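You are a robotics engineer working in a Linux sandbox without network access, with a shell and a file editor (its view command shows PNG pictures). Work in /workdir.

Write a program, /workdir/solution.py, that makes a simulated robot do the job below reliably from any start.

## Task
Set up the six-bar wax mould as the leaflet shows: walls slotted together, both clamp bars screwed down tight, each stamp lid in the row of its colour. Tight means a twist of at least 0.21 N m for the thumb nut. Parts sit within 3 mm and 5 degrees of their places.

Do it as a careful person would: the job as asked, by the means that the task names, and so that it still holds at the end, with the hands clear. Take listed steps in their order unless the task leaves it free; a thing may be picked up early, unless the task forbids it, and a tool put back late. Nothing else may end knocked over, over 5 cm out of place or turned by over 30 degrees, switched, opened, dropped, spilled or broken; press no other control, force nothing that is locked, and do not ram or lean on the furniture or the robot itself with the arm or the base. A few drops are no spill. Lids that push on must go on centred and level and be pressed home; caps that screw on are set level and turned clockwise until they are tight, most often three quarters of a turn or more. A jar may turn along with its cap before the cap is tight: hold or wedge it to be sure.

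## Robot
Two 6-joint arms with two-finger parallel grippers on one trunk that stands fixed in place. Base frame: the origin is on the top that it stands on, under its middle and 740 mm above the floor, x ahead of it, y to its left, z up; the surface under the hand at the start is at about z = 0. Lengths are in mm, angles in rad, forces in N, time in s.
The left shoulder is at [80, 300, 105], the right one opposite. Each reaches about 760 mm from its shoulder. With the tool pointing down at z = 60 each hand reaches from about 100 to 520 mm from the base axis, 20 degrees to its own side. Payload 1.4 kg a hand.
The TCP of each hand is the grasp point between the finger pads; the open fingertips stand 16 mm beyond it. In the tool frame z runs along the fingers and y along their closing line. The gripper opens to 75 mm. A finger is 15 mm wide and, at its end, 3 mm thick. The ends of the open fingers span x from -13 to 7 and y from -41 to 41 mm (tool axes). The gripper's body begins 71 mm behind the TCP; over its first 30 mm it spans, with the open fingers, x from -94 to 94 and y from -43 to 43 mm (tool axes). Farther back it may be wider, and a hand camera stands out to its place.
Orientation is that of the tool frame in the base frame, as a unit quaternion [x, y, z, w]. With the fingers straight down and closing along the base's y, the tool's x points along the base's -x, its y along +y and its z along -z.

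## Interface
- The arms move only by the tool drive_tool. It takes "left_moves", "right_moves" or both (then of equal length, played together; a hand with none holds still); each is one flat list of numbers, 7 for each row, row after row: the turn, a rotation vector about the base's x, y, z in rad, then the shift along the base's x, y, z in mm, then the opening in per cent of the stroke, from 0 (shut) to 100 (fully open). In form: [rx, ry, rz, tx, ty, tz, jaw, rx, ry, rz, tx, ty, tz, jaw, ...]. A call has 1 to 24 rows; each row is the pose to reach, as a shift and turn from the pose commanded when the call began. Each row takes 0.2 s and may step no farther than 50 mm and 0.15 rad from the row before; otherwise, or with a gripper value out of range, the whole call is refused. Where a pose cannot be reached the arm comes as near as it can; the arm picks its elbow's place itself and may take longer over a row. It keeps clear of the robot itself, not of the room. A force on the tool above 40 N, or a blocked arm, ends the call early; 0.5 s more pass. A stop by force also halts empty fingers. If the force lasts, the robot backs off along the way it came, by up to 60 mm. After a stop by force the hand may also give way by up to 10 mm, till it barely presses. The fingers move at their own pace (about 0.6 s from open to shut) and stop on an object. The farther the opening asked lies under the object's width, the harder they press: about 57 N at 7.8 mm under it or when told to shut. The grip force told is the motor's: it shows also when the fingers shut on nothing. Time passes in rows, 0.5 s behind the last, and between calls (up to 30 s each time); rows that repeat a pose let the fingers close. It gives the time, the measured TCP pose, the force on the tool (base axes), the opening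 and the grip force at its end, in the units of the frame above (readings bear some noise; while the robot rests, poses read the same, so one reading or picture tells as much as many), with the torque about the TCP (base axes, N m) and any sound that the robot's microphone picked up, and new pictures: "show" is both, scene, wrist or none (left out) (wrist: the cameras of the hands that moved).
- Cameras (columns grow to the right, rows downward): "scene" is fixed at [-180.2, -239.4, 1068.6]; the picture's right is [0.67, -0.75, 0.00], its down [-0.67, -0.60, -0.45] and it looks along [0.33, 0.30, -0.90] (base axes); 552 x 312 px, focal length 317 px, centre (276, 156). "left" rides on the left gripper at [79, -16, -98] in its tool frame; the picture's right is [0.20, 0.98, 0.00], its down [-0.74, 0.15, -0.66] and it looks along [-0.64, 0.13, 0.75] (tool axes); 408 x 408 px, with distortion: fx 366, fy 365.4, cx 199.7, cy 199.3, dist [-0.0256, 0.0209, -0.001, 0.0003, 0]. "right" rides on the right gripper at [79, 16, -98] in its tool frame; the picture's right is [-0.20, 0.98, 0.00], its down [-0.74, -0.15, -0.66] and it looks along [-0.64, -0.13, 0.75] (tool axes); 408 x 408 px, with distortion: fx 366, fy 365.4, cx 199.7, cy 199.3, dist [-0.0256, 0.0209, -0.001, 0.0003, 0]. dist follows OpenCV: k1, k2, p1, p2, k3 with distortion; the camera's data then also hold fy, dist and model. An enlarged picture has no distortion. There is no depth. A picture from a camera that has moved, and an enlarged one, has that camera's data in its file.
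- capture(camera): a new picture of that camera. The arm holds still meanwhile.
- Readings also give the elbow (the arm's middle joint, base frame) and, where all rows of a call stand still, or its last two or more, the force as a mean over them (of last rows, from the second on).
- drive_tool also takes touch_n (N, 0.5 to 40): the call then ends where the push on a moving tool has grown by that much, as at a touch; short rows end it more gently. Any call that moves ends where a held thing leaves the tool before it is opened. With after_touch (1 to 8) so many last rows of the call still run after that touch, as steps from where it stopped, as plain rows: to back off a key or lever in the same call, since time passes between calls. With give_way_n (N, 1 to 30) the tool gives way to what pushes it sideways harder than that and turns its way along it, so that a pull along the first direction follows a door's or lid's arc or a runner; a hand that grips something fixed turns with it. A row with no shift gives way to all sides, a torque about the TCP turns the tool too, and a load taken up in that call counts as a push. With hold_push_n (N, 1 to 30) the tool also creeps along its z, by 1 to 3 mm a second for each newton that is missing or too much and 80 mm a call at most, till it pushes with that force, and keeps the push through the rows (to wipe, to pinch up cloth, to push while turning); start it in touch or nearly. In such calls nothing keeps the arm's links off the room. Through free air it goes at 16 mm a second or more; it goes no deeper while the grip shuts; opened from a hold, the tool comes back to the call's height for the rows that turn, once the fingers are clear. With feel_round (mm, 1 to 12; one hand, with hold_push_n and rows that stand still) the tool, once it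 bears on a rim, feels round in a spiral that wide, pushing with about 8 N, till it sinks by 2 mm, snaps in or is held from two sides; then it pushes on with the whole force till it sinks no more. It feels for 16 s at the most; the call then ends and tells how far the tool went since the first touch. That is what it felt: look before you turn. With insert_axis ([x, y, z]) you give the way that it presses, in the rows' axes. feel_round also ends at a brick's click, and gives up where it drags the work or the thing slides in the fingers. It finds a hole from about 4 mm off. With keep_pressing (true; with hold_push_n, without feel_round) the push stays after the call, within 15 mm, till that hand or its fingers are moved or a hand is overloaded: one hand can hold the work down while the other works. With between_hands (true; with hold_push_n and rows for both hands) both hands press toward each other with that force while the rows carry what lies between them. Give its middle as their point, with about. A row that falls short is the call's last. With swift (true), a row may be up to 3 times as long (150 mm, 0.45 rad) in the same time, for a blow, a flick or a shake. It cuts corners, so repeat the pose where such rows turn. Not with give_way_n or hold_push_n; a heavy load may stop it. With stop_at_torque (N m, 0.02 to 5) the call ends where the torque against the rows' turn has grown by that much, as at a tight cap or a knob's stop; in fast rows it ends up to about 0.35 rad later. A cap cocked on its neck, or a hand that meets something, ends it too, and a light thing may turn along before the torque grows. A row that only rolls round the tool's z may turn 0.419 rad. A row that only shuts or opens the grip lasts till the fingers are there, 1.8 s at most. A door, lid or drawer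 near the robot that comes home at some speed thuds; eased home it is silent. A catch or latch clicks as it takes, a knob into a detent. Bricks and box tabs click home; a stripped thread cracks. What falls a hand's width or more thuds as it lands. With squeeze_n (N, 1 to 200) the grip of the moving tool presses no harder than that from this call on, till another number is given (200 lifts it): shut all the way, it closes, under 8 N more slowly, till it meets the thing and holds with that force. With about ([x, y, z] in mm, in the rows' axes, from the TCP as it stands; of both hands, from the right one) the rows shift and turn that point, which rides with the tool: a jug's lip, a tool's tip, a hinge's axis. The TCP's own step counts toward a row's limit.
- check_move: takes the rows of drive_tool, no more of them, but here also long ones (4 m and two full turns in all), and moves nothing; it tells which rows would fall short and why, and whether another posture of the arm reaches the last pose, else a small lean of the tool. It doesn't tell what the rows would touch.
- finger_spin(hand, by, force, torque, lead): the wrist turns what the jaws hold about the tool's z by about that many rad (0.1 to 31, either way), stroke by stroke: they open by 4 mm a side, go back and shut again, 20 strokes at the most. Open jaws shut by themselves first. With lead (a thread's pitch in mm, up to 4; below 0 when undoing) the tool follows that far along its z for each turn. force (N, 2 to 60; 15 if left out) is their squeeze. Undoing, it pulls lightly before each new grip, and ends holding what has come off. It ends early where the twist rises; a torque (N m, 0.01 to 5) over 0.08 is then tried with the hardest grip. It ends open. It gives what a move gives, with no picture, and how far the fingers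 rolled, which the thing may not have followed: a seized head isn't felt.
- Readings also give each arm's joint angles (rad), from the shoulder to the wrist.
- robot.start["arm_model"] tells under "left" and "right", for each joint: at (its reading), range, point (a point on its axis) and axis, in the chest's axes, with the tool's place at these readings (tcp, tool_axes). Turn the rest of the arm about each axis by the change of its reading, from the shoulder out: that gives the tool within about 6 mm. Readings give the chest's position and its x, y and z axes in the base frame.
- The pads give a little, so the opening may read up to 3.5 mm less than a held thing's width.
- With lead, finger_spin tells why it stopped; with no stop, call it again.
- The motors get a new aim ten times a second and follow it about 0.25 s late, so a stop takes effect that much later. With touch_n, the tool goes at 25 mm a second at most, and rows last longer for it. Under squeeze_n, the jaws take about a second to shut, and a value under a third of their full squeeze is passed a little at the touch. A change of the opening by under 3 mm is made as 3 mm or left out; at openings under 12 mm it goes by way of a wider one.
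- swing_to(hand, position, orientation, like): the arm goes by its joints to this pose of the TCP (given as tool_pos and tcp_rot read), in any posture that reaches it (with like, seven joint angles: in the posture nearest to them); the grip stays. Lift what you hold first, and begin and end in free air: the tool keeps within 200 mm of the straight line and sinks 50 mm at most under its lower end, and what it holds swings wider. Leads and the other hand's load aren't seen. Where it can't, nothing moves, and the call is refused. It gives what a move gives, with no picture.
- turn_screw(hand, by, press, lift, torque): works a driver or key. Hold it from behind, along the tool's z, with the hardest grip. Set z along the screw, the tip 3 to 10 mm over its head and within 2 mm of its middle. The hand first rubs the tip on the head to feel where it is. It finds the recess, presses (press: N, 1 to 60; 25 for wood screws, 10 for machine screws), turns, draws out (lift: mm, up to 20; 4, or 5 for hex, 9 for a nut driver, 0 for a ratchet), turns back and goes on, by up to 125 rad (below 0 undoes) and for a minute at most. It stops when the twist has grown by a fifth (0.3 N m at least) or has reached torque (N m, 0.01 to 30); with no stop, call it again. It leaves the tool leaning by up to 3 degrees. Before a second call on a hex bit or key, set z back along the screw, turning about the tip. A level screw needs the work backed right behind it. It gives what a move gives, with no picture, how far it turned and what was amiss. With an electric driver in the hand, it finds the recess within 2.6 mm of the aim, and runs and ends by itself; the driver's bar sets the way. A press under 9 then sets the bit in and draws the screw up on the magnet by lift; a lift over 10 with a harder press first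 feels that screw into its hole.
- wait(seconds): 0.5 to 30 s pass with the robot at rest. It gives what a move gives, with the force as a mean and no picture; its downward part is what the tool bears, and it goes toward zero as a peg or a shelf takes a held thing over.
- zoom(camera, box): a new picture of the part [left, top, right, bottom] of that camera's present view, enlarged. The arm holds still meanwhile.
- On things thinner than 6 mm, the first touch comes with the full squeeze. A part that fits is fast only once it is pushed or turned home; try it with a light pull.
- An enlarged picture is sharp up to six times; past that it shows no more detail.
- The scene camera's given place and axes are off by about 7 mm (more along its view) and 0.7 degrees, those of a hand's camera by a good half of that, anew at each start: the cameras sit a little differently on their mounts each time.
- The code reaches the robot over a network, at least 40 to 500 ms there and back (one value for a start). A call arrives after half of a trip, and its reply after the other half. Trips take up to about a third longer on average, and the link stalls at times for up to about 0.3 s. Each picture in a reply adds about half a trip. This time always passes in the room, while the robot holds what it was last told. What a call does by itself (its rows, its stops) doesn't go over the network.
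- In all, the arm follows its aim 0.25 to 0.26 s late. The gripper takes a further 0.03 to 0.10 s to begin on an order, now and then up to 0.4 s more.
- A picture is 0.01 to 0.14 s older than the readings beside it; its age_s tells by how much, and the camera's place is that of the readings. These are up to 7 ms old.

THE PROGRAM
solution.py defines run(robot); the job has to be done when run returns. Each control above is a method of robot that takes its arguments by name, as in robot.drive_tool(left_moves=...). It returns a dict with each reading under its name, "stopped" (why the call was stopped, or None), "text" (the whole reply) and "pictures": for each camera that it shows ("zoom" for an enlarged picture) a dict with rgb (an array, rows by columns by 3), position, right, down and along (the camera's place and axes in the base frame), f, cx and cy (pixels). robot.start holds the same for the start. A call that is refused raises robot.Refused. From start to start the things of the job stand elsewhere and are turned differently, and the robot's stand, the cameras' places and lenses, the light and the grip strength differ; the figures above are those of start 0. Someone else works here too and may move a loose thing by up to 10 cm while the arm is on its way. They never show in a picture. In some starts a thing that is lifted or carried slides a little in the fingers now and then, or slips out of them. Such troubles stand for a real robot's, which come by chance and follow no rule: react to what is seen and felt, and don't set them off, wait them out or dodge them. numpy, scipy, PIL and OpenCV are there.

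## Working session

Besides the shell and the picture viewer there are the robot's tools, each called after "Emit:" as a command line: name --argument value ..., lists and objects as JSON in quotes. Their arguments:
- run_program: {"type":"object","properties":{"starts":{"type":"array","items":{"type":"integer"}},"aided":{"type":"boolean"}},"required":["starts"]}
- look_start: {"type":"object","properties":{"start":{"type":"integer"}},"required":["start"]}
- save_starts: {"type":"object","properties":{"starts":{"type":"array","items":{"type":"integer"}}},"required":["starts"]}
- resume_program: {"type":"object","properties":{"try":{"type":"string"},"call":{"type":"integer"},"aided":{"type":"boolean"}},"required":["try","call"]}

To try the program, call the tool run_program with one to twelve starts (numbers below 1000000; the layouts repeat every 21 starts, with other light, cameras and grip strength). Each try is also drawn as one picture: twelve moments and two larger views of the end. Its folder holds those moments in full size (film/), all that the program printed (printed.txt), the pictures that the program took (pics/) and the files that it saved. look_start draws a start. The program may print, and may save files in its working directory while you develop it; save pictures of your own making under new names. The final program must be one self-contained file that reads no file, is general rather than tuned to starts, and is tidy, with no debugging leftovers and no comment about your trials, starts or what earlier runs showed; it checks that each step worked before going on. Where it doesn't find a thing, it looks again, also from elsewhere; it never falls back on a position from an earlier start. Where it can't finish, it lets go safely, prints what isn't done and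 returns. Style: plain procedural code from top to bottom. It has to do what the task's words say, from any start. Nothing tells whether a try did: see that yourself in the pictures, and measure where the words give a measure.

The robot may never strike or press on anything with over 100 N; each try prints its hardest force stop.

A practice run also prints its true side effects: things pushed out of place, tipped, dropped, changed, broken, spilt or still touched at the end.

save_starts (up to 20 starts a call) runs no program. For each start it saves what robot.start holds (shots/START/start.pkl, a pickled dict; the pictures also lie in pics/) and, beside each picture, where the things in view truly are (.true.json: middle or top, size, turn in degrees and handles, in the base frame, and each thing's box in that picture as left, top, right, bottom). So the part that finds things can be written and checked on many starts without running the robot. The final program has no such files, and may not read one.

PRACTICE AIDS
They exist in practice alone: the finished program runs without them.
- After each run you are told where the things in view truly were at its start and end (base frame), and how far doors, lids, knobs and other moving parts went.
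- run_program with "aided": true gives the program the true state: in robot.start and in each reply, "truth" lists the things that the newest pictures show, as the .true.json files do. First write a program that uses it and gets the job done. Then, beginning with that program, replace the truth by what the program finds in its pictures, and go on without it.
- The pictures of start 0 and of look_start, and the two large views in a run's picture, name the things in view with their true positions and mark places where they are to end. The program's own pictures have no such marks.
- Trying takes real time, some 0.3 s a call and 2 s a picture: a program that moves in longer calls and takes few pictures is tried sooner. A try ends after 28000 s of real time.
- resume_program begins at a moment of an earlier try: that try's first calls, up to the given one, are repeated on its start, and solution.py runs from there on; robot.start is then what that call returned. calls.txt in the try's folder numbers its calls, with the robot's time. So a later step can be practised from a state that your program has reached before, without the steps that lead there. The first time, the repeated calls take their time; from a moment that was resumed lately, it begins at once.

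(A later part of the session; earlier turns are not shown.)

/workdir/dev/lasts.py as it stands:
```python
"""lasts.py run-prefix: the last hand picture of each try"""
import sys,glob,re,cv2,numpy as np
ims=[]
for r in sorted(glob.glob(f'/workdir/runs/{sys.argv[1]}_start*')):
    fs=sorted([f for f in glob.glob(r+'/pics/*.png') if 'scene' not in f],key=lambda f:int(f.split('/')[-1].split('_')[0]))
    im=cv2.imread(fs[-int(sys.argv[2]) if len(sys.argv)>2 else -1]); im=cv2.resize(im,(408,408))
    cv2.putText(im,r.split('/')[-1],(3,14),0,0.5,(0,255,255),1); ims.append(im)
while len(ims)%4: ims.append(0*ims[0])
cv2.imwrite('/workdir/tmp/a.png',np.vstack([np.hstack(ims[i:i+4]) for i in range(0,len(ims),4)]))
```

Emit:
run_program --starts '[940296,532686,69090,82110,424061,967767,5042,10056,683779,189414,625498,717874]'

```text
start 940296: the program ran to its end; ended at 2105 s after 1254 calls; force stops 0; side effects: none; picture: runs/087_start940296/film.png
truly, at the start (base frame, mm): long mould wall middle [376.0, 412.0, 21.0], turned 0.0 degrees; long mould wall middle [376.0, 448.0, 21.0], turned 0.0 degrees; long mould wall middle [376.0, 484.0, 21.0], turned 0.0 degrees; short mould wall middle [195.0, 479.0, 14.0], turned 90.0 degrees; short mould wall middle [524.0, 248.0, 14.0], turned -86.0 degrees; short mould wall middle [425.0, 728.0, 14.0], turned -38.0 degrees; clamp bar middle [207.0, 194.0, 6.0], turned -92.0 degrees; clamp bar middle [254.0, 187.0, 6.0], turned -90.0 degrees; stamp lid middle [465.0, -47.0, 16.0], turned -87.0 degrees; stamp lid middle [120.0, 108.0, 16.0], turned -74.0 degrees; stamp lid middle [308.0, -273.0, 16.0], turned 102.0 degrees; stamp lid middle [71.0, -137.0, 16.0], turned -152.0 degrees; stamp lid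 middle [339.0, -57.0, 16.0], turned -62.0 degrees; stamp lid middle [576.0, -173.0, 16.0], turned -131.0 degrees; thumb nut middle [234.0, -39.0, 9.0], turned 11.0 degrees; leaflet middle [650.0, 113.0, 133.0], turned -89.0 degrees
truly, at the end (base frame, mm): long mould wall middle [464.0, 200.0, 27.0], turned 90.0 degrees; long mould wall middle [401.0, 200.0, 27.0], turned -90.0 degrees; long mould wall middle [338.0, 200.0, 27.0], turned -90.0 degrees; short mould wall middle [402.0, 65.0, 30.0], turned 0.0 degrees; short mould wall middle [402.0, 245.0, 30.0], turned 180.0 degrees; short mould wall middle [402.0, 155.0, 30.0], turned 0.0 degrees; short mould wall middle [402.0, 335.0, 30.0], turned 180.0 degrees; clamp bar middle [323.0, 201.0, 44.0], turned -90.0 degrees; clamp bar middle [479.0, 200.0, 44.0], turned 90.0 degrees; stamp lid middle [370.0, 291.0, 54.0], turned -90.0 degrees; stamp lid middle [433.0, 290.0, 54.0], turned -90.0 degrees; stamp lid middle [369.0, 200.0, 54.0], turned 90.0 degrees; stamp lid middle [433.0, 201.0, 54.0], turned -90.0 degrees; stamp lid middle [433.0, 111.0, 54.0], turned -90.0 degrees; stamp lid middle [369.0, 110.0, 54.0], turned -90.0 degrees; thumb nut middle [323.0, 200.0, 59.0], turned -47.0 degrees
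The mould is set up.

start 532686: the program ran to its end; ended at 1805 s after 1065 calls; force stops 0; side effects: none; picture: runs/087_start532686/film.png
truly, at the start (base frame, mm): long mould wall middle [376.0, 412.0, 21.0], turned 0.0 degrees; long mould wall middle [376.0, 448.0, 21.0], turned 0.0 degrees; long mould wall middle [376.0, 484.0, 21.0], turned 0.0 degrees; short mould wall middle [195.0, 479.0, 14.0], turned 90.0 degrees; short mould wall middle [524.0, 248.0, 14.0], turned -86.0 degrees; short mould wall middle [376.0, 592.0, 18.0], turned 0.0 degrees; short mould wall middle [425.0, 728.0, 14.0], turned -38.0 degrees; clamp bar middle [207.0, 194.0, 6.0], turned -92.0 degrees; clamp bar middle [254.0, 187.0, 6.0], turned -90.0 degrees; stamp lid middle [465.0, -47.0, 16.0], turned -87.0 degrees; stamp lid middle [120.0, 108.0, 16.0], turned -74.0 degrees; stamp lid middle [308.0, -273.0, 16.0], turned 102.0 degrees; stamp lid middle [71.0, -137.0, 16.0], turned -152.0 degrees; stamp lid middle [339.0, -57.0, 16.0], turned -62.0 degrees; stamp lid middle [576.0, -173.0, 16.0], turned -131.0 degrees; thumb nut middle [417.0, -143.0, 9.0], turned 167.0 degrees
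truly, at the end (base frame, mm): long mould wall middle [464.0, 200.0, 27.0], turned 90.0 degrees; long mould wall middle [401.0, 200.0, 27.0], turned -90.0 degrees; long mould wall middle [338.0, 200.0, 27.0], turned -90.0 degrees; short mould wall middle [402.0, 65.0, 30.0], turned 0.0 degrees; short mould wall middle [401.0, 245.0, 30.0], turned 180.0 degrees; short mould wall middle [402.0, 155.0, 30.0], turned 0.0 degrees; short mould wall middle [401.0, 335.0, 30.0], turned 180.0 degrees; clamp bar middle [323.0, 201.0, 44.0], turned -90.0 degrees; clamp bar middle [479.0, 201.0, 44.0], turned 90.0 degrees; stamp lid middle [369.0, 291.0, 54.0], turned -90.0 degrees; stamp lid middle [432.0, 290.0, 54.0], turned 90.0 degrees; stamp lid middle [370.0, 200.0, 54.0], turned 90.0 degrees; stamp lid middle [432.0, 200.0, 54.0], turned -90.0 degrees; stamp lid middle [432.0, 110.0, 54.0], turned -90.0 degrees; stamp lid middle [370.0, 110.0, 54.0], turned -91.0 degrees; thumb nut middle [323.0, 200.0, 59.0], turned -154.0 degrees
The mould is set up.

start 69090: the program ran to its end; ended at 1901 s after 1051 calls; force stops 0; side effects: none; picture: runs/087_start69090/film.png
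truly, at the start (base frame, mm): long mould wall middle [376.0, 412.0, 21.0], turned 0.0 degrees; long mould wall middle [376.0, 448.0, 21.0], turned 0.0 degrees; long mould wall middle [376.0, 484.0, 21.0], turned 0.0 degrees; short mould wall middle [195.0, 479.0, 14.0], turned 90.0 degrees; short mould wall middle [524.0, 248.0, 14.0], turned -86.0 degrees; short mould wall middle [376.0, 592.0, 18.0], turned 0.0 degrees; short mould wall middle [425.0, 728.0, 14.0], turned -38.0 degrees; clamp bar middle [207.0, 194.0, 6.0], turned -92.0 degrees; clamp bar middle [254.0, 187.0, 6.0], turned -90.0 degrees; stamp lid middle [465.0, -47.0, 16.0], turned -87.0 degrees; stamp lid middle [120.0, 108.0, 16.0], turned -74.0 degrees; stamp lid middle [308.0, -273.0, 16.0], turned 102.0 degrees; stamp lid middle [71.0, -137.0, 16.0], turned -152.0 degrees; stamp lid middle [576.0, -173.0, 16.0], turned -131.0 degrees; thumb nut middle [417.0, -143.0, 9.0], turned 167.0 degrees; thumb nut middle [234.0, -39.0, 9.0], turned 11.0 degrees
truly, at the end (base frame, mm): long mould wall middle [464.0, 200.0, 27.0], turned 90.0 degrees; long mould wall middle [401.0, 200.0, 27.0], turned -90.0 degrees; long mould wall middle [338.0, 200.0, 27.0], turned -90.0 degrees; short mould wall middle [400.0, 245.0, 30.0], turned 180.0 degrees; short mould wall middle [400.0, 334.0, 30.0], turned 180.0 degrees; clamp bar middle [323.0, 200.0, 44.0], turned -90.0 degrees; clamp bar middle [479.0, 201.0, 44.0], turned 90.0 degrees; stamp lid middle [369.0, 290.0, 54.0], turned -90.0 degrees; stamp lid middle [432.0, 290.0, 54.0], turned 90.0 degrees; stamp lid middle [369.0, 199.0, 54.0], turned 90.0 degrees; stamp lid middle [432.0, 200.0, 54.0], turned -90.0 degrees; thumb nut middle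 [323.0, 200.0, 59.0], turned -165.0 degrees; thumb nut middle [479.0, 200.0, 59.0], turned -15.0 degrees
The mould is set up.

start 82110: the program ran to its end; ended at 2473 s after 1216 calls; force stops 0; side effects: none; picture: runs/087_start82110/film.png
truly, at the start (base frame, mm): long mould wall middle [376.0, 412.0, 21.0], turned 0.0 degrees; long mould wall middle [376.0, 448.0, 21.0], turned 0.0 degrees; long mould wall middle [376.0, 484.0, 21.0], turned 0.0 degrees; short mould wall middle [195.0, 479.0, 14.0], turned 90.0 degrees; short mould wall middle [524.0, 248.0, 14.0], turned -86.0 degrees; short mould wall middle [376.0, 592.0, 18.0], turned 0.0 degrees; short mould wall middle [425.0, 728.0, 14.0], turned -38.0 degrees; clamp bar middle [207.0, 194.0, 6.0], turned -92.0 degrees; clamp bar middle [254.0, 187.0, 6.0], turned -90.0 degrees; stamp lid middle [465.0, -47.0, 16.0], turned -87.0 degrees; stamp lid middle [120.0, 108.0, 16.0], turned -74.0 degrees; stamp lid middle [308.0, -273.0, 16.0], turned 102.0 degrees; stamp lid middle [71.0, -137.0, 16.0], turned -152.0 degrees; stamp lid middle [339.0, -57.0, 16.0], turned -62.0 degrees; stamp lid middle [576.0, -173.0, 16.0], turned -131.0 degrees; thumb nut middle [417.0, -143.0, 9.0], turned 167.0 degrees
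truly, at the end (base frame, mm): long mould wall middle [464.0, 200.0, 27.0], turned 90.0 degrees; long mould wall middle [338.0, 200.0, 27.0], turned -90.0 degrees; long mould wall middle [401.0, 200.0, 27.0], turned -90.0 degrees; short mould wall middle [401.0, 65.0, 30.0], turned 0.0 degrees; short mould wall middle [401.0, 245.0, 30.0], turned 180.0 degrees; short mould wall middle [401.0, 335.0, 30.0], turned 180.0 degrees; clamp bar middle [323.0, 200.0, 44.0], turned -90.0 degrees; clamp bar middle [478.0, 201.0, 44.0], turned 90.0 degrees; stamp lid middle [369.0, 289.0, 54.0], turned 90.0 degrees; stamp lid middle [432.0, 290.0, 54.0], turned 90.0 degrees; stamp lid middle [369.0, 199.0, 54.0], turned 90.0 degrees; stamp lid middle [432.0, 200.0, 54.0], turned -90.0 degrees; stamp lid middle [432.0, 110.0, 54.0], turned -90.0 degrees; stamp lid middle [370.0, 110.0, 54.0], turned -90.0 degrees; thumb nut middle [323.0, 200.0, 59.0], turned -144.0 degrees; thumb nut middle [479.0, 200.0, 59.0], turned 145.0 degrees
The mould is set up.

start 424061: the program ran to its end; ended at 2295 s after 1266 calls; force stops 0; side effects: none; picture: runs/087_start424061/film.png
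truly, at the start (base frame, mm): long mould wall middle [376.0, 412.0, 21.0], turned 0.0 degrees; long mould wall middle [376.0, 448.0, 21.0], turned 0.0 degrees; long mould wall middle [376.0, 484.0, 21.0], turned 0.0 degrees; short mould wall middle [397.0, 707.0, 14.0], turned 140.0 degrees; short mould wall middle [376.0, 556.0, 18.0], turned 0.0 degrees; short mould wall middle [376.0, 592.0, 18.0], turned 0.0 degrees; clamp bar middle [119.0, 65.0, 6.0], turned 89.0 degrees; clamp bar middle [248.0, 220.0, 6.0], turned -90.0 degrees; stamp lid middle [494.0, -27.0, 16.0], turned -82.0 degrees; stamp lid middle [347.0, -161.0, 16.0], turned -166.0 degrees; stamp lid middle [315.0, -261.0, 16.0], turned -2.0 degrees; stamp lid middle [274.0, -35.0, 16.0], turned -16.0 degrees; stamp lid middle [378.0, -22.0, 16.0], turned 102.0 degrees; stamp lid middle [646.0, -90.0, 16.0], turned -5.0 degrees; thumb nut middle [183.0, -169.0, 9.0], turned 4.0 degrees; thumb nut middle [470.0, -134.0, 9.0], turned -117.0 degrees
truly, at the end (base frame, mm): long mould wall middle [338.0, 200.0, 27.0], turned -90.0 degrees; long mould wall middle [401.0, 200.0, 27.0], turned 90.0 degrees; long mould wall middle [464.0, 200.0, 27.0], turned -90.0 degrees; short mould wall middle [402.0, 335.0, 30.0], turned 180.0 degrees; short mould wall middle [401.0, 65.0, 30.0], turned 0.0 degrees; short mould wall middle [401.0, 155.0, 30.0], turned 0.0 degrees; short mould wall middle [401.0, 245.0, 30.0], turned 0.0 degrees; clamp bar middle [323.0, 200.0, 44.0], turned 90.0 degrees; clamp bar middle [479.0, 200.0, 44.0], turned 90.0 degrees; stamp lid middle [433.0, 290.0, 54.0], turned 90.0 degrees; stamp lid middle [369.0, 290.0, 54.0], turned -90.0 degrees; stamp lid middle [369.0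, 200.0, 54.0], turned 90.0 degrees; stamp lid middle [432.0, 201.0, 54.0], turned -90.0 degrees; stamp lid middle [432.0, 111.0, 54.0], turned -90.0 degrees; stamp lid middle [369.0, 110.0, 54.0], turned 90.0 degrees; thumb nut middle [479.0, 200.0, 58.0], turned 26.0 degrees
The mould is set up.

start 967767: the program ran to its end; ended at 1932 s after 1276 calls; force stops 0; side effects: none; picture: runs/087_start967767/film.png
truly, at the start (base frame, mm): long mould wall middle [376.0, 412.0, 21.0], turned 0.0 degrees; long mould wall middle [376.0, 448.0, 21.0], turned 0.0 degrees; long mould wall middle [376.0, 484.0, 21.0], turned 0.0 degrees; short mould wall middle [437.0, 698.0, 14.0], turned 168.0 degrees; short mould wall middle [376.0, 556.0, 18.0], turned 0.0 degrees; short mould wall middle [376.0, 592.0, 18.0], turned 0.0 degrees; short mould wall middle [376.0, 628.0, 18.0], turned 0.0 degrees; clamp bar middle [206.0, 195.0, 6.0], turned -91.0 degrees; clamp bar middle [261.0, 136.0, 6.0], turned -87.0 degrees; stamp lid middle [501.0, -60.0, 16.0], turned -110.0 degrees; stamp lid middle [197.0, -259.0, 16.0], turned -112.0 degrees; stamp lid middle [374.0, -191.0, 16.0], turned -105.0 degrees; stamp lid middle [193.0, -129.0, 16.0], turned -148.0 degrees; stamp lid middle [362.0, -41.0, 16.0], turned -111.0 degrees; stamp lid middle [540.0, -205.0, 16.0], turned 159.0 degrees; thumb nut middle [199.0, -28.0, 9.0], turned -54.0 degrees
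truly, at the end (base frame, mm): long mould wall middle [464.0, 200.0, 27.0], turned -90.0 degrees; long mould wall middle [401.0, 200.0, 27.0], turned -90.0 degrees; long mould wall middle [338.0, 200.0, 27.0], turned -90.0 degrees; short mould wall middle [402.0, 335.0, 30.0], turned 180.0 degrees; short mould wall middle [402.0, 65.0, 30.0], turned 0.0 degrees; short mould wall middle [402.0, 155.0, 30.0], turned 0.0 degrees; short mould wall middle [402.0, 245.0, 30.0], turned 0.0 degrees; clamp bar middle [479.0, 200.0, 44.0], turned -90.0 degrees; clamp bar middle [323.0, 201.0, 44.0], turned -90.0 degrees; stamp lid middle [433.0, 289.0, 54.0], turned -90.0 degrees; stamp lid middle [370.0, 290.0, 54.0], turned -90.0 degrees; stamp lid middle [370.0, 200.0, 54.0], turned -90.0 degrees; stamp lid middle [433.0, 200.0, 54.0], turned -90.0 degrees; stamp lid middle [433.0, 110.0, 54.0], turned -90.0 degrees; stamp lid middle [370.0, 110.0, 54.0], turned -90.0 degrees; thumb nut middle [479.0, 200.0, 58.0], turned -2.0 degrees
The mould is set up.

start 5042: the program ran to its end; ended at 2087 s after 1192 calls; force stops 0; side effects: none; picture: runs/087_start5042/film.png
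truly, at the start (base frame, mm): long mould wall middle [376.0, 412.0, 21.0], turned 0.0 degrees; long mould wall middle [376.0, 448.0, 21.0], turned 0.0 degrees; long mould wall middle [376.0, 484.0, 21.0], turned 0.0 degrees; short mould wall middle [376.0, 520.0, 18.0], turned 0.0 degrees; short mould wall middle [334.0, 374.0, 14.0], turned -178.0 degrees; short mould wall middle [468.0, 714.0, 14.0], turned 32.0 degrees; short mould wall middle [376.0, 628.0, 18.0], turned 0.0 degrees; clamp bar middle [162.0, 313.0, 6.0], turned 98.0 degrees; clamp bar middle [251.0, 155.0, 6.0], turned 101.0 degrees; stamp lid middle [621.0, -146.0, 16.0], turned 83.0 degrees; stamp lid middle [281.0, -281.0, 16.0], turned -79.0 degrees; stamp lid middle [141.0, -92.0, 16.0], turned 75.0 degrees; stamp lid middle [296.0, -135.0, 16.0], turned 2.0 degrees; stamp lid middle [468.0, -89.0, 16.0], turned -26.0 degrees; stamp lid middle [405.0, -217.0, 16.0], turned -66.0 degrees; thumb nut middle [365.0, -62.0, 9.0], turned 174.0 degrees
truly, at the end (base frame, mm): long mould wall middle [464.0, 200.0, 27.0], turned 90.0 degrees; long mould wall middle [401.0, 200.0, 27.0], turned -90.0 degrees; long mould wall middle [338.0, 200.0, 27.0], turned -90.0 degrees; short mould wall middle [402.0, 65.0, 30.0], turned 0.0 degrees; short mould wall middle [402.0, 335.0, 30.0], turned -180.0 degrees; short mould wall middle [401.0, 245.0, 30.0], turned 0.0 degrees; short mould wall middle [401.0, 155.0, 30.0], turned 0.0 degrees; clamp bar middle [323.0, 200.0, 44.0], turned -90.0 degrees; clamp bar middle [479.0, 200.0, 44.0], turned -90.0 degrees; stamp lid middle [369.0, 290.0, 54.0], turned -90.0 degrees; stamp lid middle [433.0, 290.0, 54.0], turned -90.0 degrees; stamp lid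 middle [432.0, 201.0, 54.0], turned 90.0 degrees; stamp lid middle [370.0, 201.0, 54.0], turned 90.0 degrees; stamp lid middle [433.0, 110.0, 54.0], turned -90.0 degrees; stamp lid middle [370.0, 111.0, 54.0], turned -90.0 degrees; thumb nut middle [479.0, 200.0, 58.0], turned -159.0 degrees
The mould is set up.

start 10056: the program ran to its end; ended at 1525 s after 867 calls; force stops 0; side effects: none; picture: runs/087_start10056/film.png
truly, at the start (base frame, mm): long mould wall middle [376.0, 512.0, 21.0], turned 0.0 degrees; long mould wall middle [376.0, 548.0, 21.0], turned 0.0 degrees; long mould wall middle [376.0, 584.0, 21.0], turned 0.0 degrees; short mould wall middle [376.0, 620.0, 18.0], turned 0.0 degrees; short mould wall middle [464.0, 842.0, 14.0], turned 131.0 degrees; short mould wall middle [376.0, 692.0, 18.0], turned 0.0 degrees; short mould wall middle [376.0, 728.0, 18.0], turned 0.0 degrees; clamp bar middle [126.0, 467.0, 6.0], turned -175.0 degrees; clamp bar middle [254.0, 237.0, 6.0], turned 95.0 degrees; stamp lid middle [511.0, -16.0, 16.0], turned 6.0 degrees; stamp lid middle [231.0, -161.0, 16.0], turned -156.0 degrees; stamp lid middle [353.0, -154.0, 16.0], turned -73.0 degrees; stamp lid middle [230.0, -13.0, 16.0], turned -38.0 degrees; stamp lid middle [134.0, 126.0, 16.0], turned -109.0 degrees; stamp lid middle [644.0, -59.0, 16.0], turned 139.0 degrees; thumb nut middle [339.0, 25.0, 9.0], turned 130.0 degrees
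truly, at the end (base frame, mm): long mould wall middle [464.0, 300.0, 27.0], turned -90.0 degrees; long mould wall middle [401.0, 300.0, 27.0], turned -90.0 degrees; long mould wall middle [338.0, 300.0, 27.0], turned -90.0 degrees; short mould wall middle [401.0, 165.0, 30.0], turned 0.0 degrees; short mould wall middle [400.0, 435.0, 30.0], turned 180.0 degrees; short mould wall middle [401.0, 255.0, 30.0], turned 0.0 degrees; short mould wall middle [401.0, 345.0, 30.0], turned 0.0 degrees; clamp bar middle [479.0, 300.0, 44.0], turned -89.0 degrees; clamp bar middle [247.0, 291.0, 10.0], turned 91.0 degrees; stamp lid middle [511.0, -16.0, 16.0], turned 6.0 degrees; stamp lid middle [231.0, -161.0, 16.0], turned -156.0 degrees; stamp lid middle [353.0, -154.0, 16.0], turned -73.0 degrees; stamp lid middle [230.0, -13.0, 16.0], turned -38.0 degrees; stamp lid middle [134.0, 126.0, 16.0], turned -109.0 degrees; stamp lid middle [644.0, -59.0, 16.0], turned 139.0 degrees; thumb nut middle [339.0, 25.0, 9.0], turned 130.0 degrees
Not in place: 1 x bar, 2 x nut, 6 x lid

start 683779: the program ran to its end; ended at 1812 s after 1331 calls; force stops 0; side effects: none; picture: runs/087_start683779/film.png
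truly, at the start (base frame, mm): long mould wall middle [376.0, 412.0, 21.0], turned 0.0 degrees; long mould wall middle [376.0, 448.0, 21.0], turned 0.0 degrees; long mould wall middle [376.0, 484.0, 21.0], turned 0.0 degrees; short mould wall middle [376.0, 520.0, 18.0], turned 0.0 degrees; short mould wall middle [376.0, 556.0, 18.0], turned 0.0 degrees; short mould wall middle [376.0, 592.0, 18.0], turned 0.0 degrees; short mould wall middle [325.0, 710.0, 14.0], turned 179.0 degrees; clamp bar middle [176.0, 311.0, 6.0], turned 94.0 degrees; clamp bar middle [265.0, 182.0, 6.0], turned -90.0 degrees; stamp lid middle [528.0, -67.0, 16.0], turned -91.0 degrees; stamp lid middle [217.0, -51.0, 16.0], turned 87.0 degrees; stamp lid middle [395.0, -146.0, 16.0], turned -78.0 degrees; stamp lid middle [400.0, -19.0, 16.0], turned -14.0 degrees; stamp lid middle [78.0, -140.0, 16.0], turned -139.0 degrees; stamp lid middle [559.0, -186.0, 16.0], turned 59.0 degrees; thumb nut middle [290.0, -90.0, 9.0], turned 88.0 degrees
truly, at the end (base frame, mm): long mould wall middle [464.0, 200.0, 27.0], turned 90.0 degrees; long mould wall middle [401.0, 200.0, 27.0], turned -90.0 degrees; long mould wall middle [338.0, 200.0, 27.0], turned -90.0 degrees; short mould wall middle [401.0, 155.0, 30.0], turned 0.0 degrees; short mould wall middle [401.0, 65.0, 30.0], turned 0.0 degrees; short mould wall middle [401.0, 245.0, 30.0], turned 0.0 degrees; short mould wall middle [402.0, 335.0, 30.0], turned 180.0 degrees; clamp bar middle [323.0, 200.0, 44.0], turned 89.0 degrees; clamp bar middle [479.0, 201.0, 44.0], turned 90.0 degrees; stamp lid middle [370.0, 290.0, 54.0], turned -90.0 degrees; stamp lid middle [433.0, 290.0, 54.0], turned 90.0 degrees; stamp lid middle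 [369.0, 200.0, 54.0], turned -90.0 degrees; stamp lid middle [433.0, 201.0, 54.0], turned -90.0 degrees; stamp lid middle [433.0, 110.0, 54.0], turned -90.0 degrees; stamp lid middle [370.0, 110.0, 54.0], turned 90.0 degrees; thumb nut middle [479.0, 200.0, 59.0], turned 75.0 degrees
The mould is set up.

start 189414: the program ran to its end; ended at 1838 s after 1147 calls; force stops 0; side effects: none; picture: runs/087_start189414/film.png
truly, at the start (base frame, mm): long mould wall middle [376.0, 412.0, 21.0], turned 0.0 degrees; long mould wall middle [376.0, 448.0, 21.0], turned 0.0 degrees; long mould wall middle [376.0, 484.0, 21.0], turned 0.0 degrees; short mould wall middle [376.0, 520.0, 18.0], turned 0.0 degrees; short mould wall middle [376.0, 556.0, 18.0], turned 0.0 degrees; short mould wall middle [305.0, 681.0, 14.0], turned 10.0 degrees; short mould wall middle [376.0, 628.0, 18.0], turned 0.0 degrees; clamp bar middle [189.0, 199.0, 6.0], turned -93.0 degrees; clamp bar middle [250.0, 231.0, 6.0], turned -86.0 degrees; stamp lid middle [495.0, -83.0, 16.0], turned -72.0 degrees; stamp lid middle [125.0, -156.0, 16.0], turned -67.0 degrees; stamp lid middle [322.0, -208.0, 16.0], turned -16.0 degrees; stamp lid middle [297.0, -49.0, 16.0], turned -85.0 degrees; stamp lid middle [391.0, -76.0, 16.0], turned -96.0 degrees; stamp lid middle [534.0, -216.0, 16.0], turned -47.0 degrees; thumb nut middle [228.0, 15.0, 9.0], turned -102.0 degrees
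truly, at the end (base frame, mm): long mould wall middle [464.0, 200.0, 27.0], turned 90.0 degrees; long mould wall middle [401.0, 200.0, 27.0], turned -90.0 degrees; long mould wall middle [338.0, 200.0, 27.0], turned -90.0 degrees; short mould wall middle [402.0, 65.0, 30.0], turned 0.0 degrees; short mould wall middle [402.0, 155.0, 30.0], turned 0.0 degrees; short mould wall middle [402.0, 245.0, 30.0], turned 0.0 degrees; short mould wall middle [402.0, 335.0, 30.0], turned 0.0 degrees; clamp bar middle [323.0, 201.0, 44.0], turned -90.0 degrees; clamp bar middle [479.0, 201.0, 44.0], turned 90.0 degrees; stamp lid middle [370.0, 290.0, 54.0], turned -89.0 degrees; stamp lid middle [433.0, 290.0, 54.0], turned 90.0 degrees; stamp lid middle [370.0, 200.0, 54.0], turned 90.0 degrees; stamp lid middle [433.0, 199.0, 54.0], turned -90.0 degrees; stamp lid middle [433.0, 110.0, 54.0], turned -90.0 degrees; stamp lid middle [370.0, 109.0, 54.0], turned -90.0 degrees; thumb nut middle [479.0, 200.0, 59.0], turned -111.0 degrees
The mould is set up.

start 625498: the program ran to its end; ended at 2901 s after 2216 calls; force stops 0; side effects: none; picture: runs/087_start625498/film.png
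truly, at the start (base frame, mm): long mould wall middle [326.0, 362.0, 21.0], turned 0.0 degrees; long mould wall middle [326.0, 398.0, 21.0], turned 0.0 degrees; long mould wall middle [326.0, 434.0, 21.0], turned 0.0 degrees; short mould wall middle [326.0, 470.0, 18.0], turned 0.0 degrees; short mould wall middle [326.0, 506.0, 18.0], turned 0.0 degrees; short mould wall middle [326.0, 542.0, 18.0], turned 0.0 degrees; short mould wall middle [170.0, 633.0, 14.0], turned -143.0 degrees; clamp bar middle [148.0, 162.0, 6.0], turned -86.0 degrees; clamp bar middle [205.0, 172.0, 6.0], turned -90.0 degrees; stamp lid middle [458.0, -129.0, 16.0], turned 146.0 degrees; stamp lid middle [37.0, -125.0, 16.0], turned 135.0 degrees; stamp lid middle [333.0, -358.0, 16.0], turned -166.0 degrees; stamp lid middle [199.0, -122.0, 16.0], turned -151.0 degrees; stamp lid middle [467.0, -300.0, 16.0], turned 15.0 degrees; thumb nut middle [130.0, -25.0, 9.0], turned -113.0 degrees; leaflet middle [599.0, 166.0, 133.0], turned -90.0 degrees
truly, at the end (base frame, mm): long mould wall middle [414.0, 150.0, 27.0], turned -90.0 degrees; long mould wall middle [351.0, 150.0, 27.0], turned -90.0 degrees; long mould wall middle [288.0, 150.0, 27.0], turned -90.0 degrees; short mould wall middle [351.0, 15.0, 30.0], turned 0.0 degrees; short mould wall middle [351.0, 105.0, 30.0], turned 0.0 degrees; short mould wall middle [351.0, 284.0, 30.0], turned 0.0 degrees; short mould wall middle [351.0, 195.0, 30.0], turned 180.0 degrees; clamp bar middle [273.0, 149.0, 44.0], turned 90.0 degrees; clamp bar middle [429.0, 151.0, 44.0], turned 90.0 degrees; stamp lid middle [319.0, 239.0, 54.0], turned 90.0 degrees; stamp lid middle [382.0, 239.0, 54.0], turned -90.0 degrees; stamp lid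 middle [319.0, 149.0, 54.0], turned -90.0 degrees; stamp lid middle [382.0, 150.0, 54.0], turned -90.0 degrees; stamp lid middle [383.0, 60.0, 54.0], turned 90.0 degrees; stamp lid middle [320.0, 60.0, 54.0], turned 91.0 degrees; thumb nut middle [273.0, 150.0, 58.0], turned -88.0 degrees
The mould is set up.

start 717874: the program ran to its end; ended at 2335 s after 1106 calls; force stops 0; side effects: none; picture: runs/087_start717874/film.png
truly, at the start (base frame, mm): long mould wall middle [376.0, 412.0, 21.0], turned 0.0 degrees; long mould wall middle [376.0, 448.0, 21.0], turned 0.0 degrees; long mould wall middle [376.0, 484.0, 21.0], turned 0.0 degrees; short mould wall middle [376.0, 520.0, 18.0], turned 0.0 degrees; short mould wall middle [376.0, 556.0, 18.0], turned 0.0 degrees; short mould wall middle [266.0, 676.0, 14.0], turned -170.0 degrees; short mould wall middle [376.0, 628.0, 18.0], turned 0.0 degrees; clamp bar middle [184.0, 205.0, 6.0], turned -102.0 degrees; clamp bar middle [258.0, 216.0, 6.0], turned -91.0 degrees; stamp lid middle [396.0, -46.0, 16.0], turned -94.0 degrees; stamp lid middle [313.0, -191.0, 16.0], turned -103.0 degrees; stamp lid middle [280.0, -50.0, 16.0], turned -58.0 degrees; stamp lid middle [524.0, -147.0, 16.0], turned 76.0 degrees; stamp lid middle [412.0, -304.0, 16.0], turned -150.0 degrees; thumb nut middle [189.0, -38.0, 9.0], turned -159.0 degrees; thumb nut middle [101.0, -74.0, 9.0], turned 101.0 degrees
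truly, at the end (base frame, mm): long mould wall middle [464.0, 200.0, 27.0], turned 90.0 degrees; long mould wall middle [401.0, 200.0, 27.0], turned -90.0 degrees; long mould wall middle [338.0, 200.0, 27.0], turned -90.0 degrees; short mould wall middle [402.0, 65.0, 30.0], turned 0.0 degrees; short mould wall middle [401.0, 155.0, 30.0], turned 0.0 degrees; short mould wall middle [401.0, 245.0, 30.0], turned 180.0 degrees; short mould wall middle [401.0, 335.0, 30.0], turned 0.0 degrees; clamp bar middle [323.0, 199.0, 44.0], turned -90.0 degrees; clamp bar middle [479.0, 200.0, 44.0], turned 90.0 degrees; stamp lid middle [433.0, 290.0, 54.0], turned 90.0 degrees; stamp lid middle [369.0, 290.0, 54.0], turned -90.0 degrees; stamp lid middle [369.0, 200.0, 54.0], turned 90.0 degrees; stamp lid middle [432.0, 200.0, 54.0], turned -90.0 degrees; stamp lid middle [370.0, 110.0, 54.0], turned 89.0 degrees; stamp lid middle [432.0, 110.0, 54.0], turned -90.0 degrees; thumb nut middle [479.0, 200.0, 59.0], turned -108.0 degrees
The mould is set up.
```

```bash
cd /workdir && python3 dev/lasts.py 087; ls runs/087_start10056 | head; cat runs/087_start10056/printed.txt | tail -20; ls runs/087_start10056/pics | wc -l; tail -5 runs/087_start10056/calls.txt; cmp solution.py tmp/final_087.py && echo same
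```

```text
calls.txt
film
film.png
pics
printed.txt
solution.py
Not in place: 1 x bar, 2 x nut, 6 x lid
400
863 1515.5 s drive_tool
864 1516.5 s wait
865 1516.6 s capture
866 1522.2 s drive_tool
867 1524.9 s drive_tool
same
```

View /workdir/tmp/a.png

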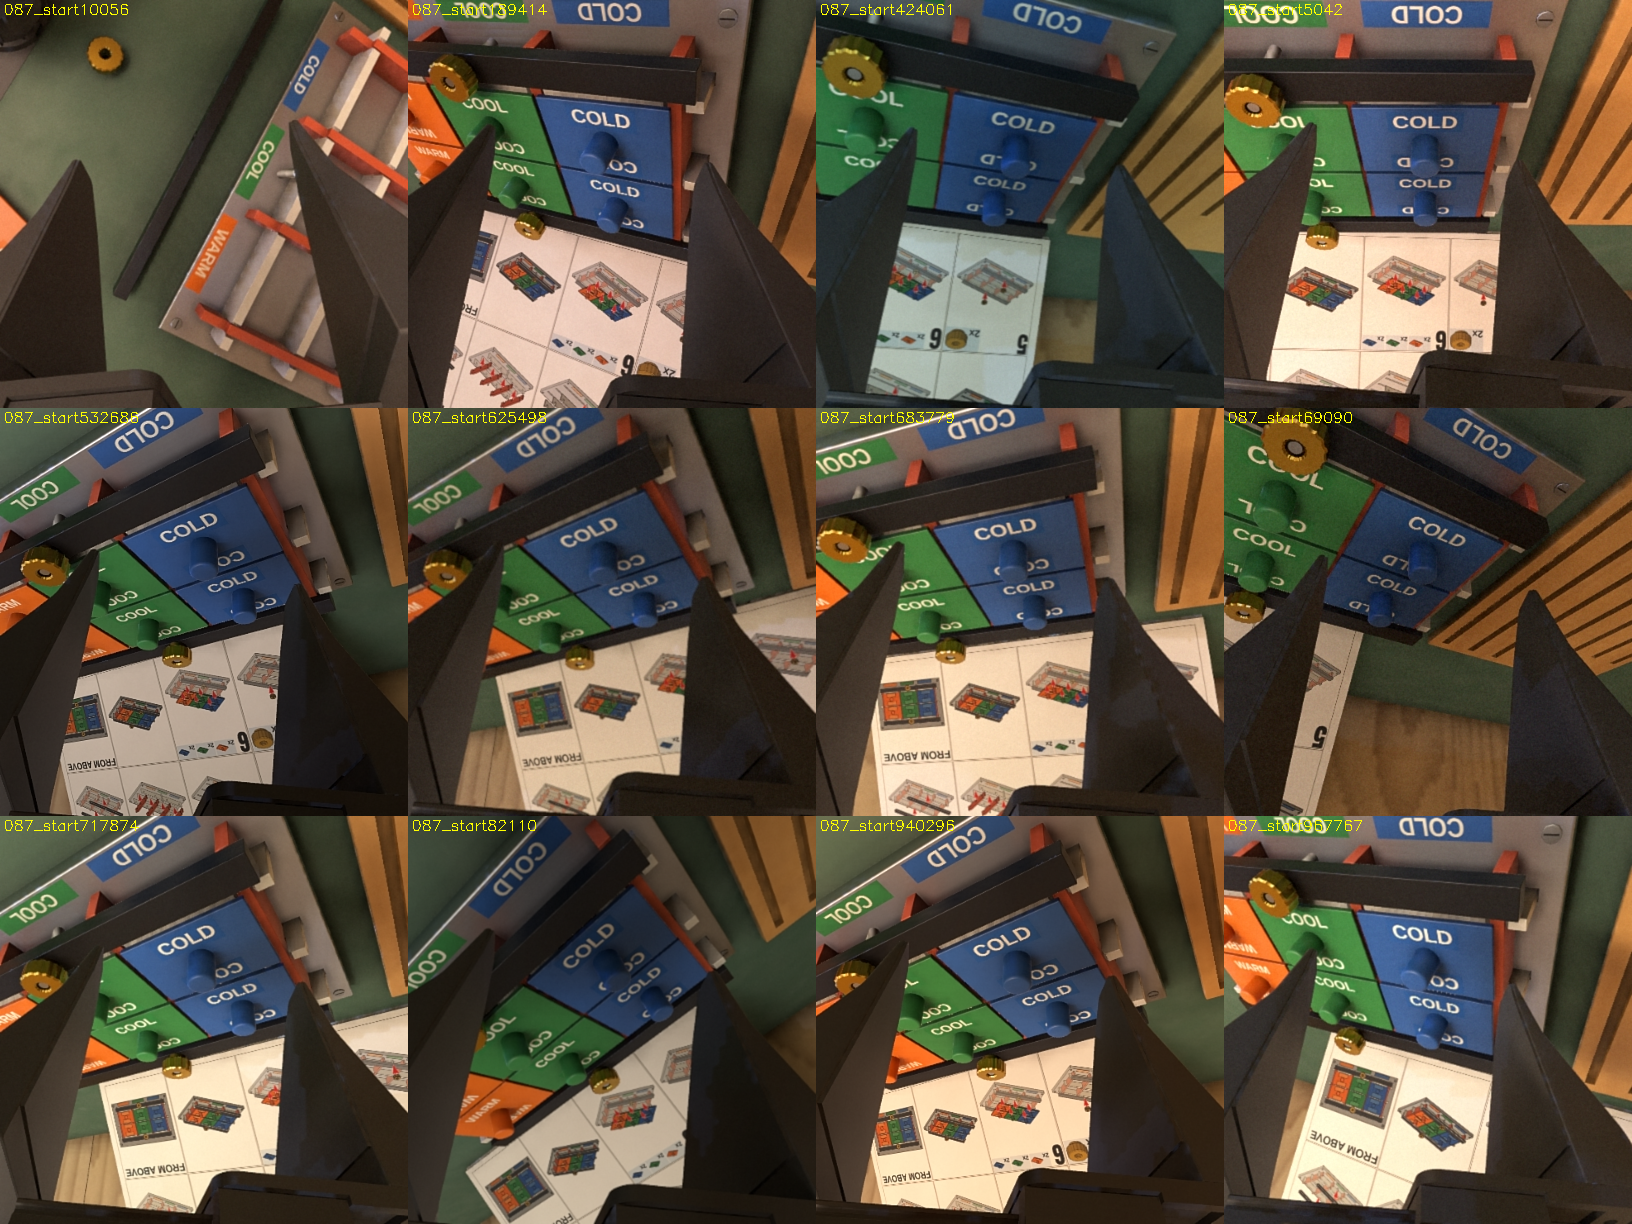

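```bash
cd /workdir && ls runs/087_start10056/pics | grep png | tail -90 | tr '\n' ' '; echo; sed -n 690,867p runs/087_start10056/calls.txt | awk '{printf "%s:%s:%s ", $1,$2,substr($4,1,2)}'; wc -l src/*.py
```

```text
433_left.png 437_left.png 442_left.png 451_left.png 454_left.png 464_left.png 469_left.png 473_left.png 476_left.png 484_left.png 487_left.png 500_left.png 504_left.png 508_left.png 511_left.png 518_left.png 522_left.png 533_left.png 537_left.png 541_left.png 544_left.png 552_left.png 555_left.png 565_left.png 570_left.png 575_left.png 579_left.png 589_left.png 594_right.png 601_left.png 605_left.png 608_left.png 614_left.png 617_left.png 633_left.png 637_left.png 641_left.png 647_right.png 654_left.png 659_left.png 664_left.png 670_left.png 675_right.png 682_left.png 687_left.png 691_left.png 696_left.png 701_right.png 708_left.png 713_left.png 717_left.png 721_left.png 727_right.png 733_left.png 737_left.png 741_left.png 745_left.png 750_right.png 757_left.png 761_left.png 766_left.png 771_left.png 776_right.png 784_left.png 788_left.png 792_left.png 797_left.png 802_left.png 806_left.png 812_right.png 819_left.png 823_left.png 827_left.png 838_left.png 843_right.png 850_left.png 856_left.png 861_right.png 867_left.png 871_left.png 876_right.png 883_left.png 889_left.png 894_right.png 901_left.png 905_left.png 911_right.png 918_left.png 922_left.png 927_right.png 
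690:1132.1:dr 691:1137.5:dr 692:1139.9:dr 693:1140.9:wa 694:1141.0:ca 695:1143.3:dr 696:1148.7:dr 697:1151.1:dr 698:1154.4:dr 699:1155.5:wa 700:1155.6:ca 701:1157.5:dr 702:1158.6:dr 703:1159.7:wa 704:1159.8:ca 705:1162.3:dr 706:1168.0:dr 707:1171.3:dr 708:1172.4:wa 709:1172.5:ca 710:1178.3:dr 711:1182.5:dr 712:1183.7:dr 713:1184.7:wa 714:1184.8:ca 715:1188.6:dr 716:1194.2:dr 717:1196.4:dr 718:1197.4:wa 719:1197.5:ca 720:1199.9:dr 721:1205.4:dr 722:1207.5:dr 723:1212.9:dr 724:1214.7:dr 725:1215.7:wa 726:1215.8:ca 727:1216.0:ch 728:1218.0:dr 729:1219.1:wa 730:1219.1:ca 731:1221.6:dr 732:1224.1:dr 733:1225.2:wa 734:1225.2:ca 735:1231.0:dr 736:1234.0:dr 737:1235.2:dr 738:1236.2:wa 739:1236.3:ca 740:1238.7:dr 741:1244.4:dr 742:1247.8:dr 743:1248.8:wa 744:1248.9:ca 745:1251.8:dr 746:1252.9:dr 747:1254.0:wa 748:1254.0:ca 749:1259.8:dr 750:1263.2:dr 751:1268.7:dr 752:1271.4:dr 753:1272.5:wa 754:1272.5:ca 755:1274.8:dr 756:1280.3:dr 757:1283.0:dr 758:1286.0:dr 759:1287.1:wa 760:1287.1:ca 761:1287.4:ch 762:1289.3:dr 763:1290.4:wa 764:1290.5:ca 765:1291.5:dr 766:1293.1:dr 767:1294.1:wa 768:1294.2:ca 769:1295.2:dr 770:1296.2:dr 771:1297.3:dr 772:1298.2:dr 773:1299.4:dr 774:1300.6:dr 775:1302.9:dr 776:1305.2:dr 777:1306.4:dr 778:1307.4:wa 779:1307.5:ca 780:1311.1:dr 781:1316.5:dr 782:1319.5:dr 783:1320.6:wa 784:1320.6:ca 785:1323.0:dr 786:1328.4:dr 787:1331.4:dr 788:1336.8:dr 789:1338.5:dr 790:1339.6:wa 791:1339.6:ca 792:1345.6:dr 793:1350.1:dr 794:1351.2:dr 795:1352.3:wa 796:1352.4:ca 797:1355.8:dr 798:1361.2:dr 799:1364.0:dr 800:1365.1:wa 801:1365.1:ca 802:1367.6:dr 803:1373.1:dr 804:1375.8:dr 805:1378.6:dr 806:1379.7:wa 807:1379.7:ca 808:1381.8:dr 809:1383.0:dr 810:1384.0:wa 811:1384.1:ca 812:1387.7:dr 813:1393.1:dr 814:1395.9:dr 815:1396.9:wa 816:1397.2:ca 817:1399.5:dr 818:1405.0:dr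 819:1407.7:dr 820:1413.2:dr 821:1414.9:dr 822:1416.0:wa 823:1416.0:ca 824:1422.0:dr 825:1426.3:dr 826:1427.5:dr 827:1428.6:wa 828:1428.6:ca 829:1432.0:dr 830:1437.4:dr 831:1440.2:dr 832:1441.3:wa 833:1441.3:ca 834:1443.7:dr 835:1449.2:dr 836:1451.9:dr 837:1457.3:dr 838:1459.1:dr 839:1460.1:wa 840:1460.2:ca 841:1463.1:dr 842:1464.4:dr 843:1465.5:wa 844:1465.6:ca 845:1471.2:dr 846:1474.6:dr 847:1480.0:dr 848:1482.8:dr 849:1483.8:wa 850:1483.9:ca 851:1486.7:dr 852:1492.2:dr 853:1495.0:dr 854:1498.0:dr 855:1499.0:wa 856:1499.1:ca 857:1501.6:dr 858:1502.7:dr 859:1503.8:wa 860:1503.9:ca 861:1507.3:dr 862:1512.7:dr 863:1515.5:dr 864:1516.5:wa 865:1516.6:ca 866:1522.2:dr 867:1524.9:dr     77 src/a_geom.py
   178 src/b_fit.py
   179 src/c_models.py
    69 src/d_kin.py
   143 src/e_room.py
   246 src/f_move.py
   102 src/g_sight.py
   145 src/h_spot.py
   277 src/i_survey.py
   201 src/j_plan.py
   208 src/k_pick.py
   217 src/l_place.py
   145 src/m_main.py
  2187 total
```

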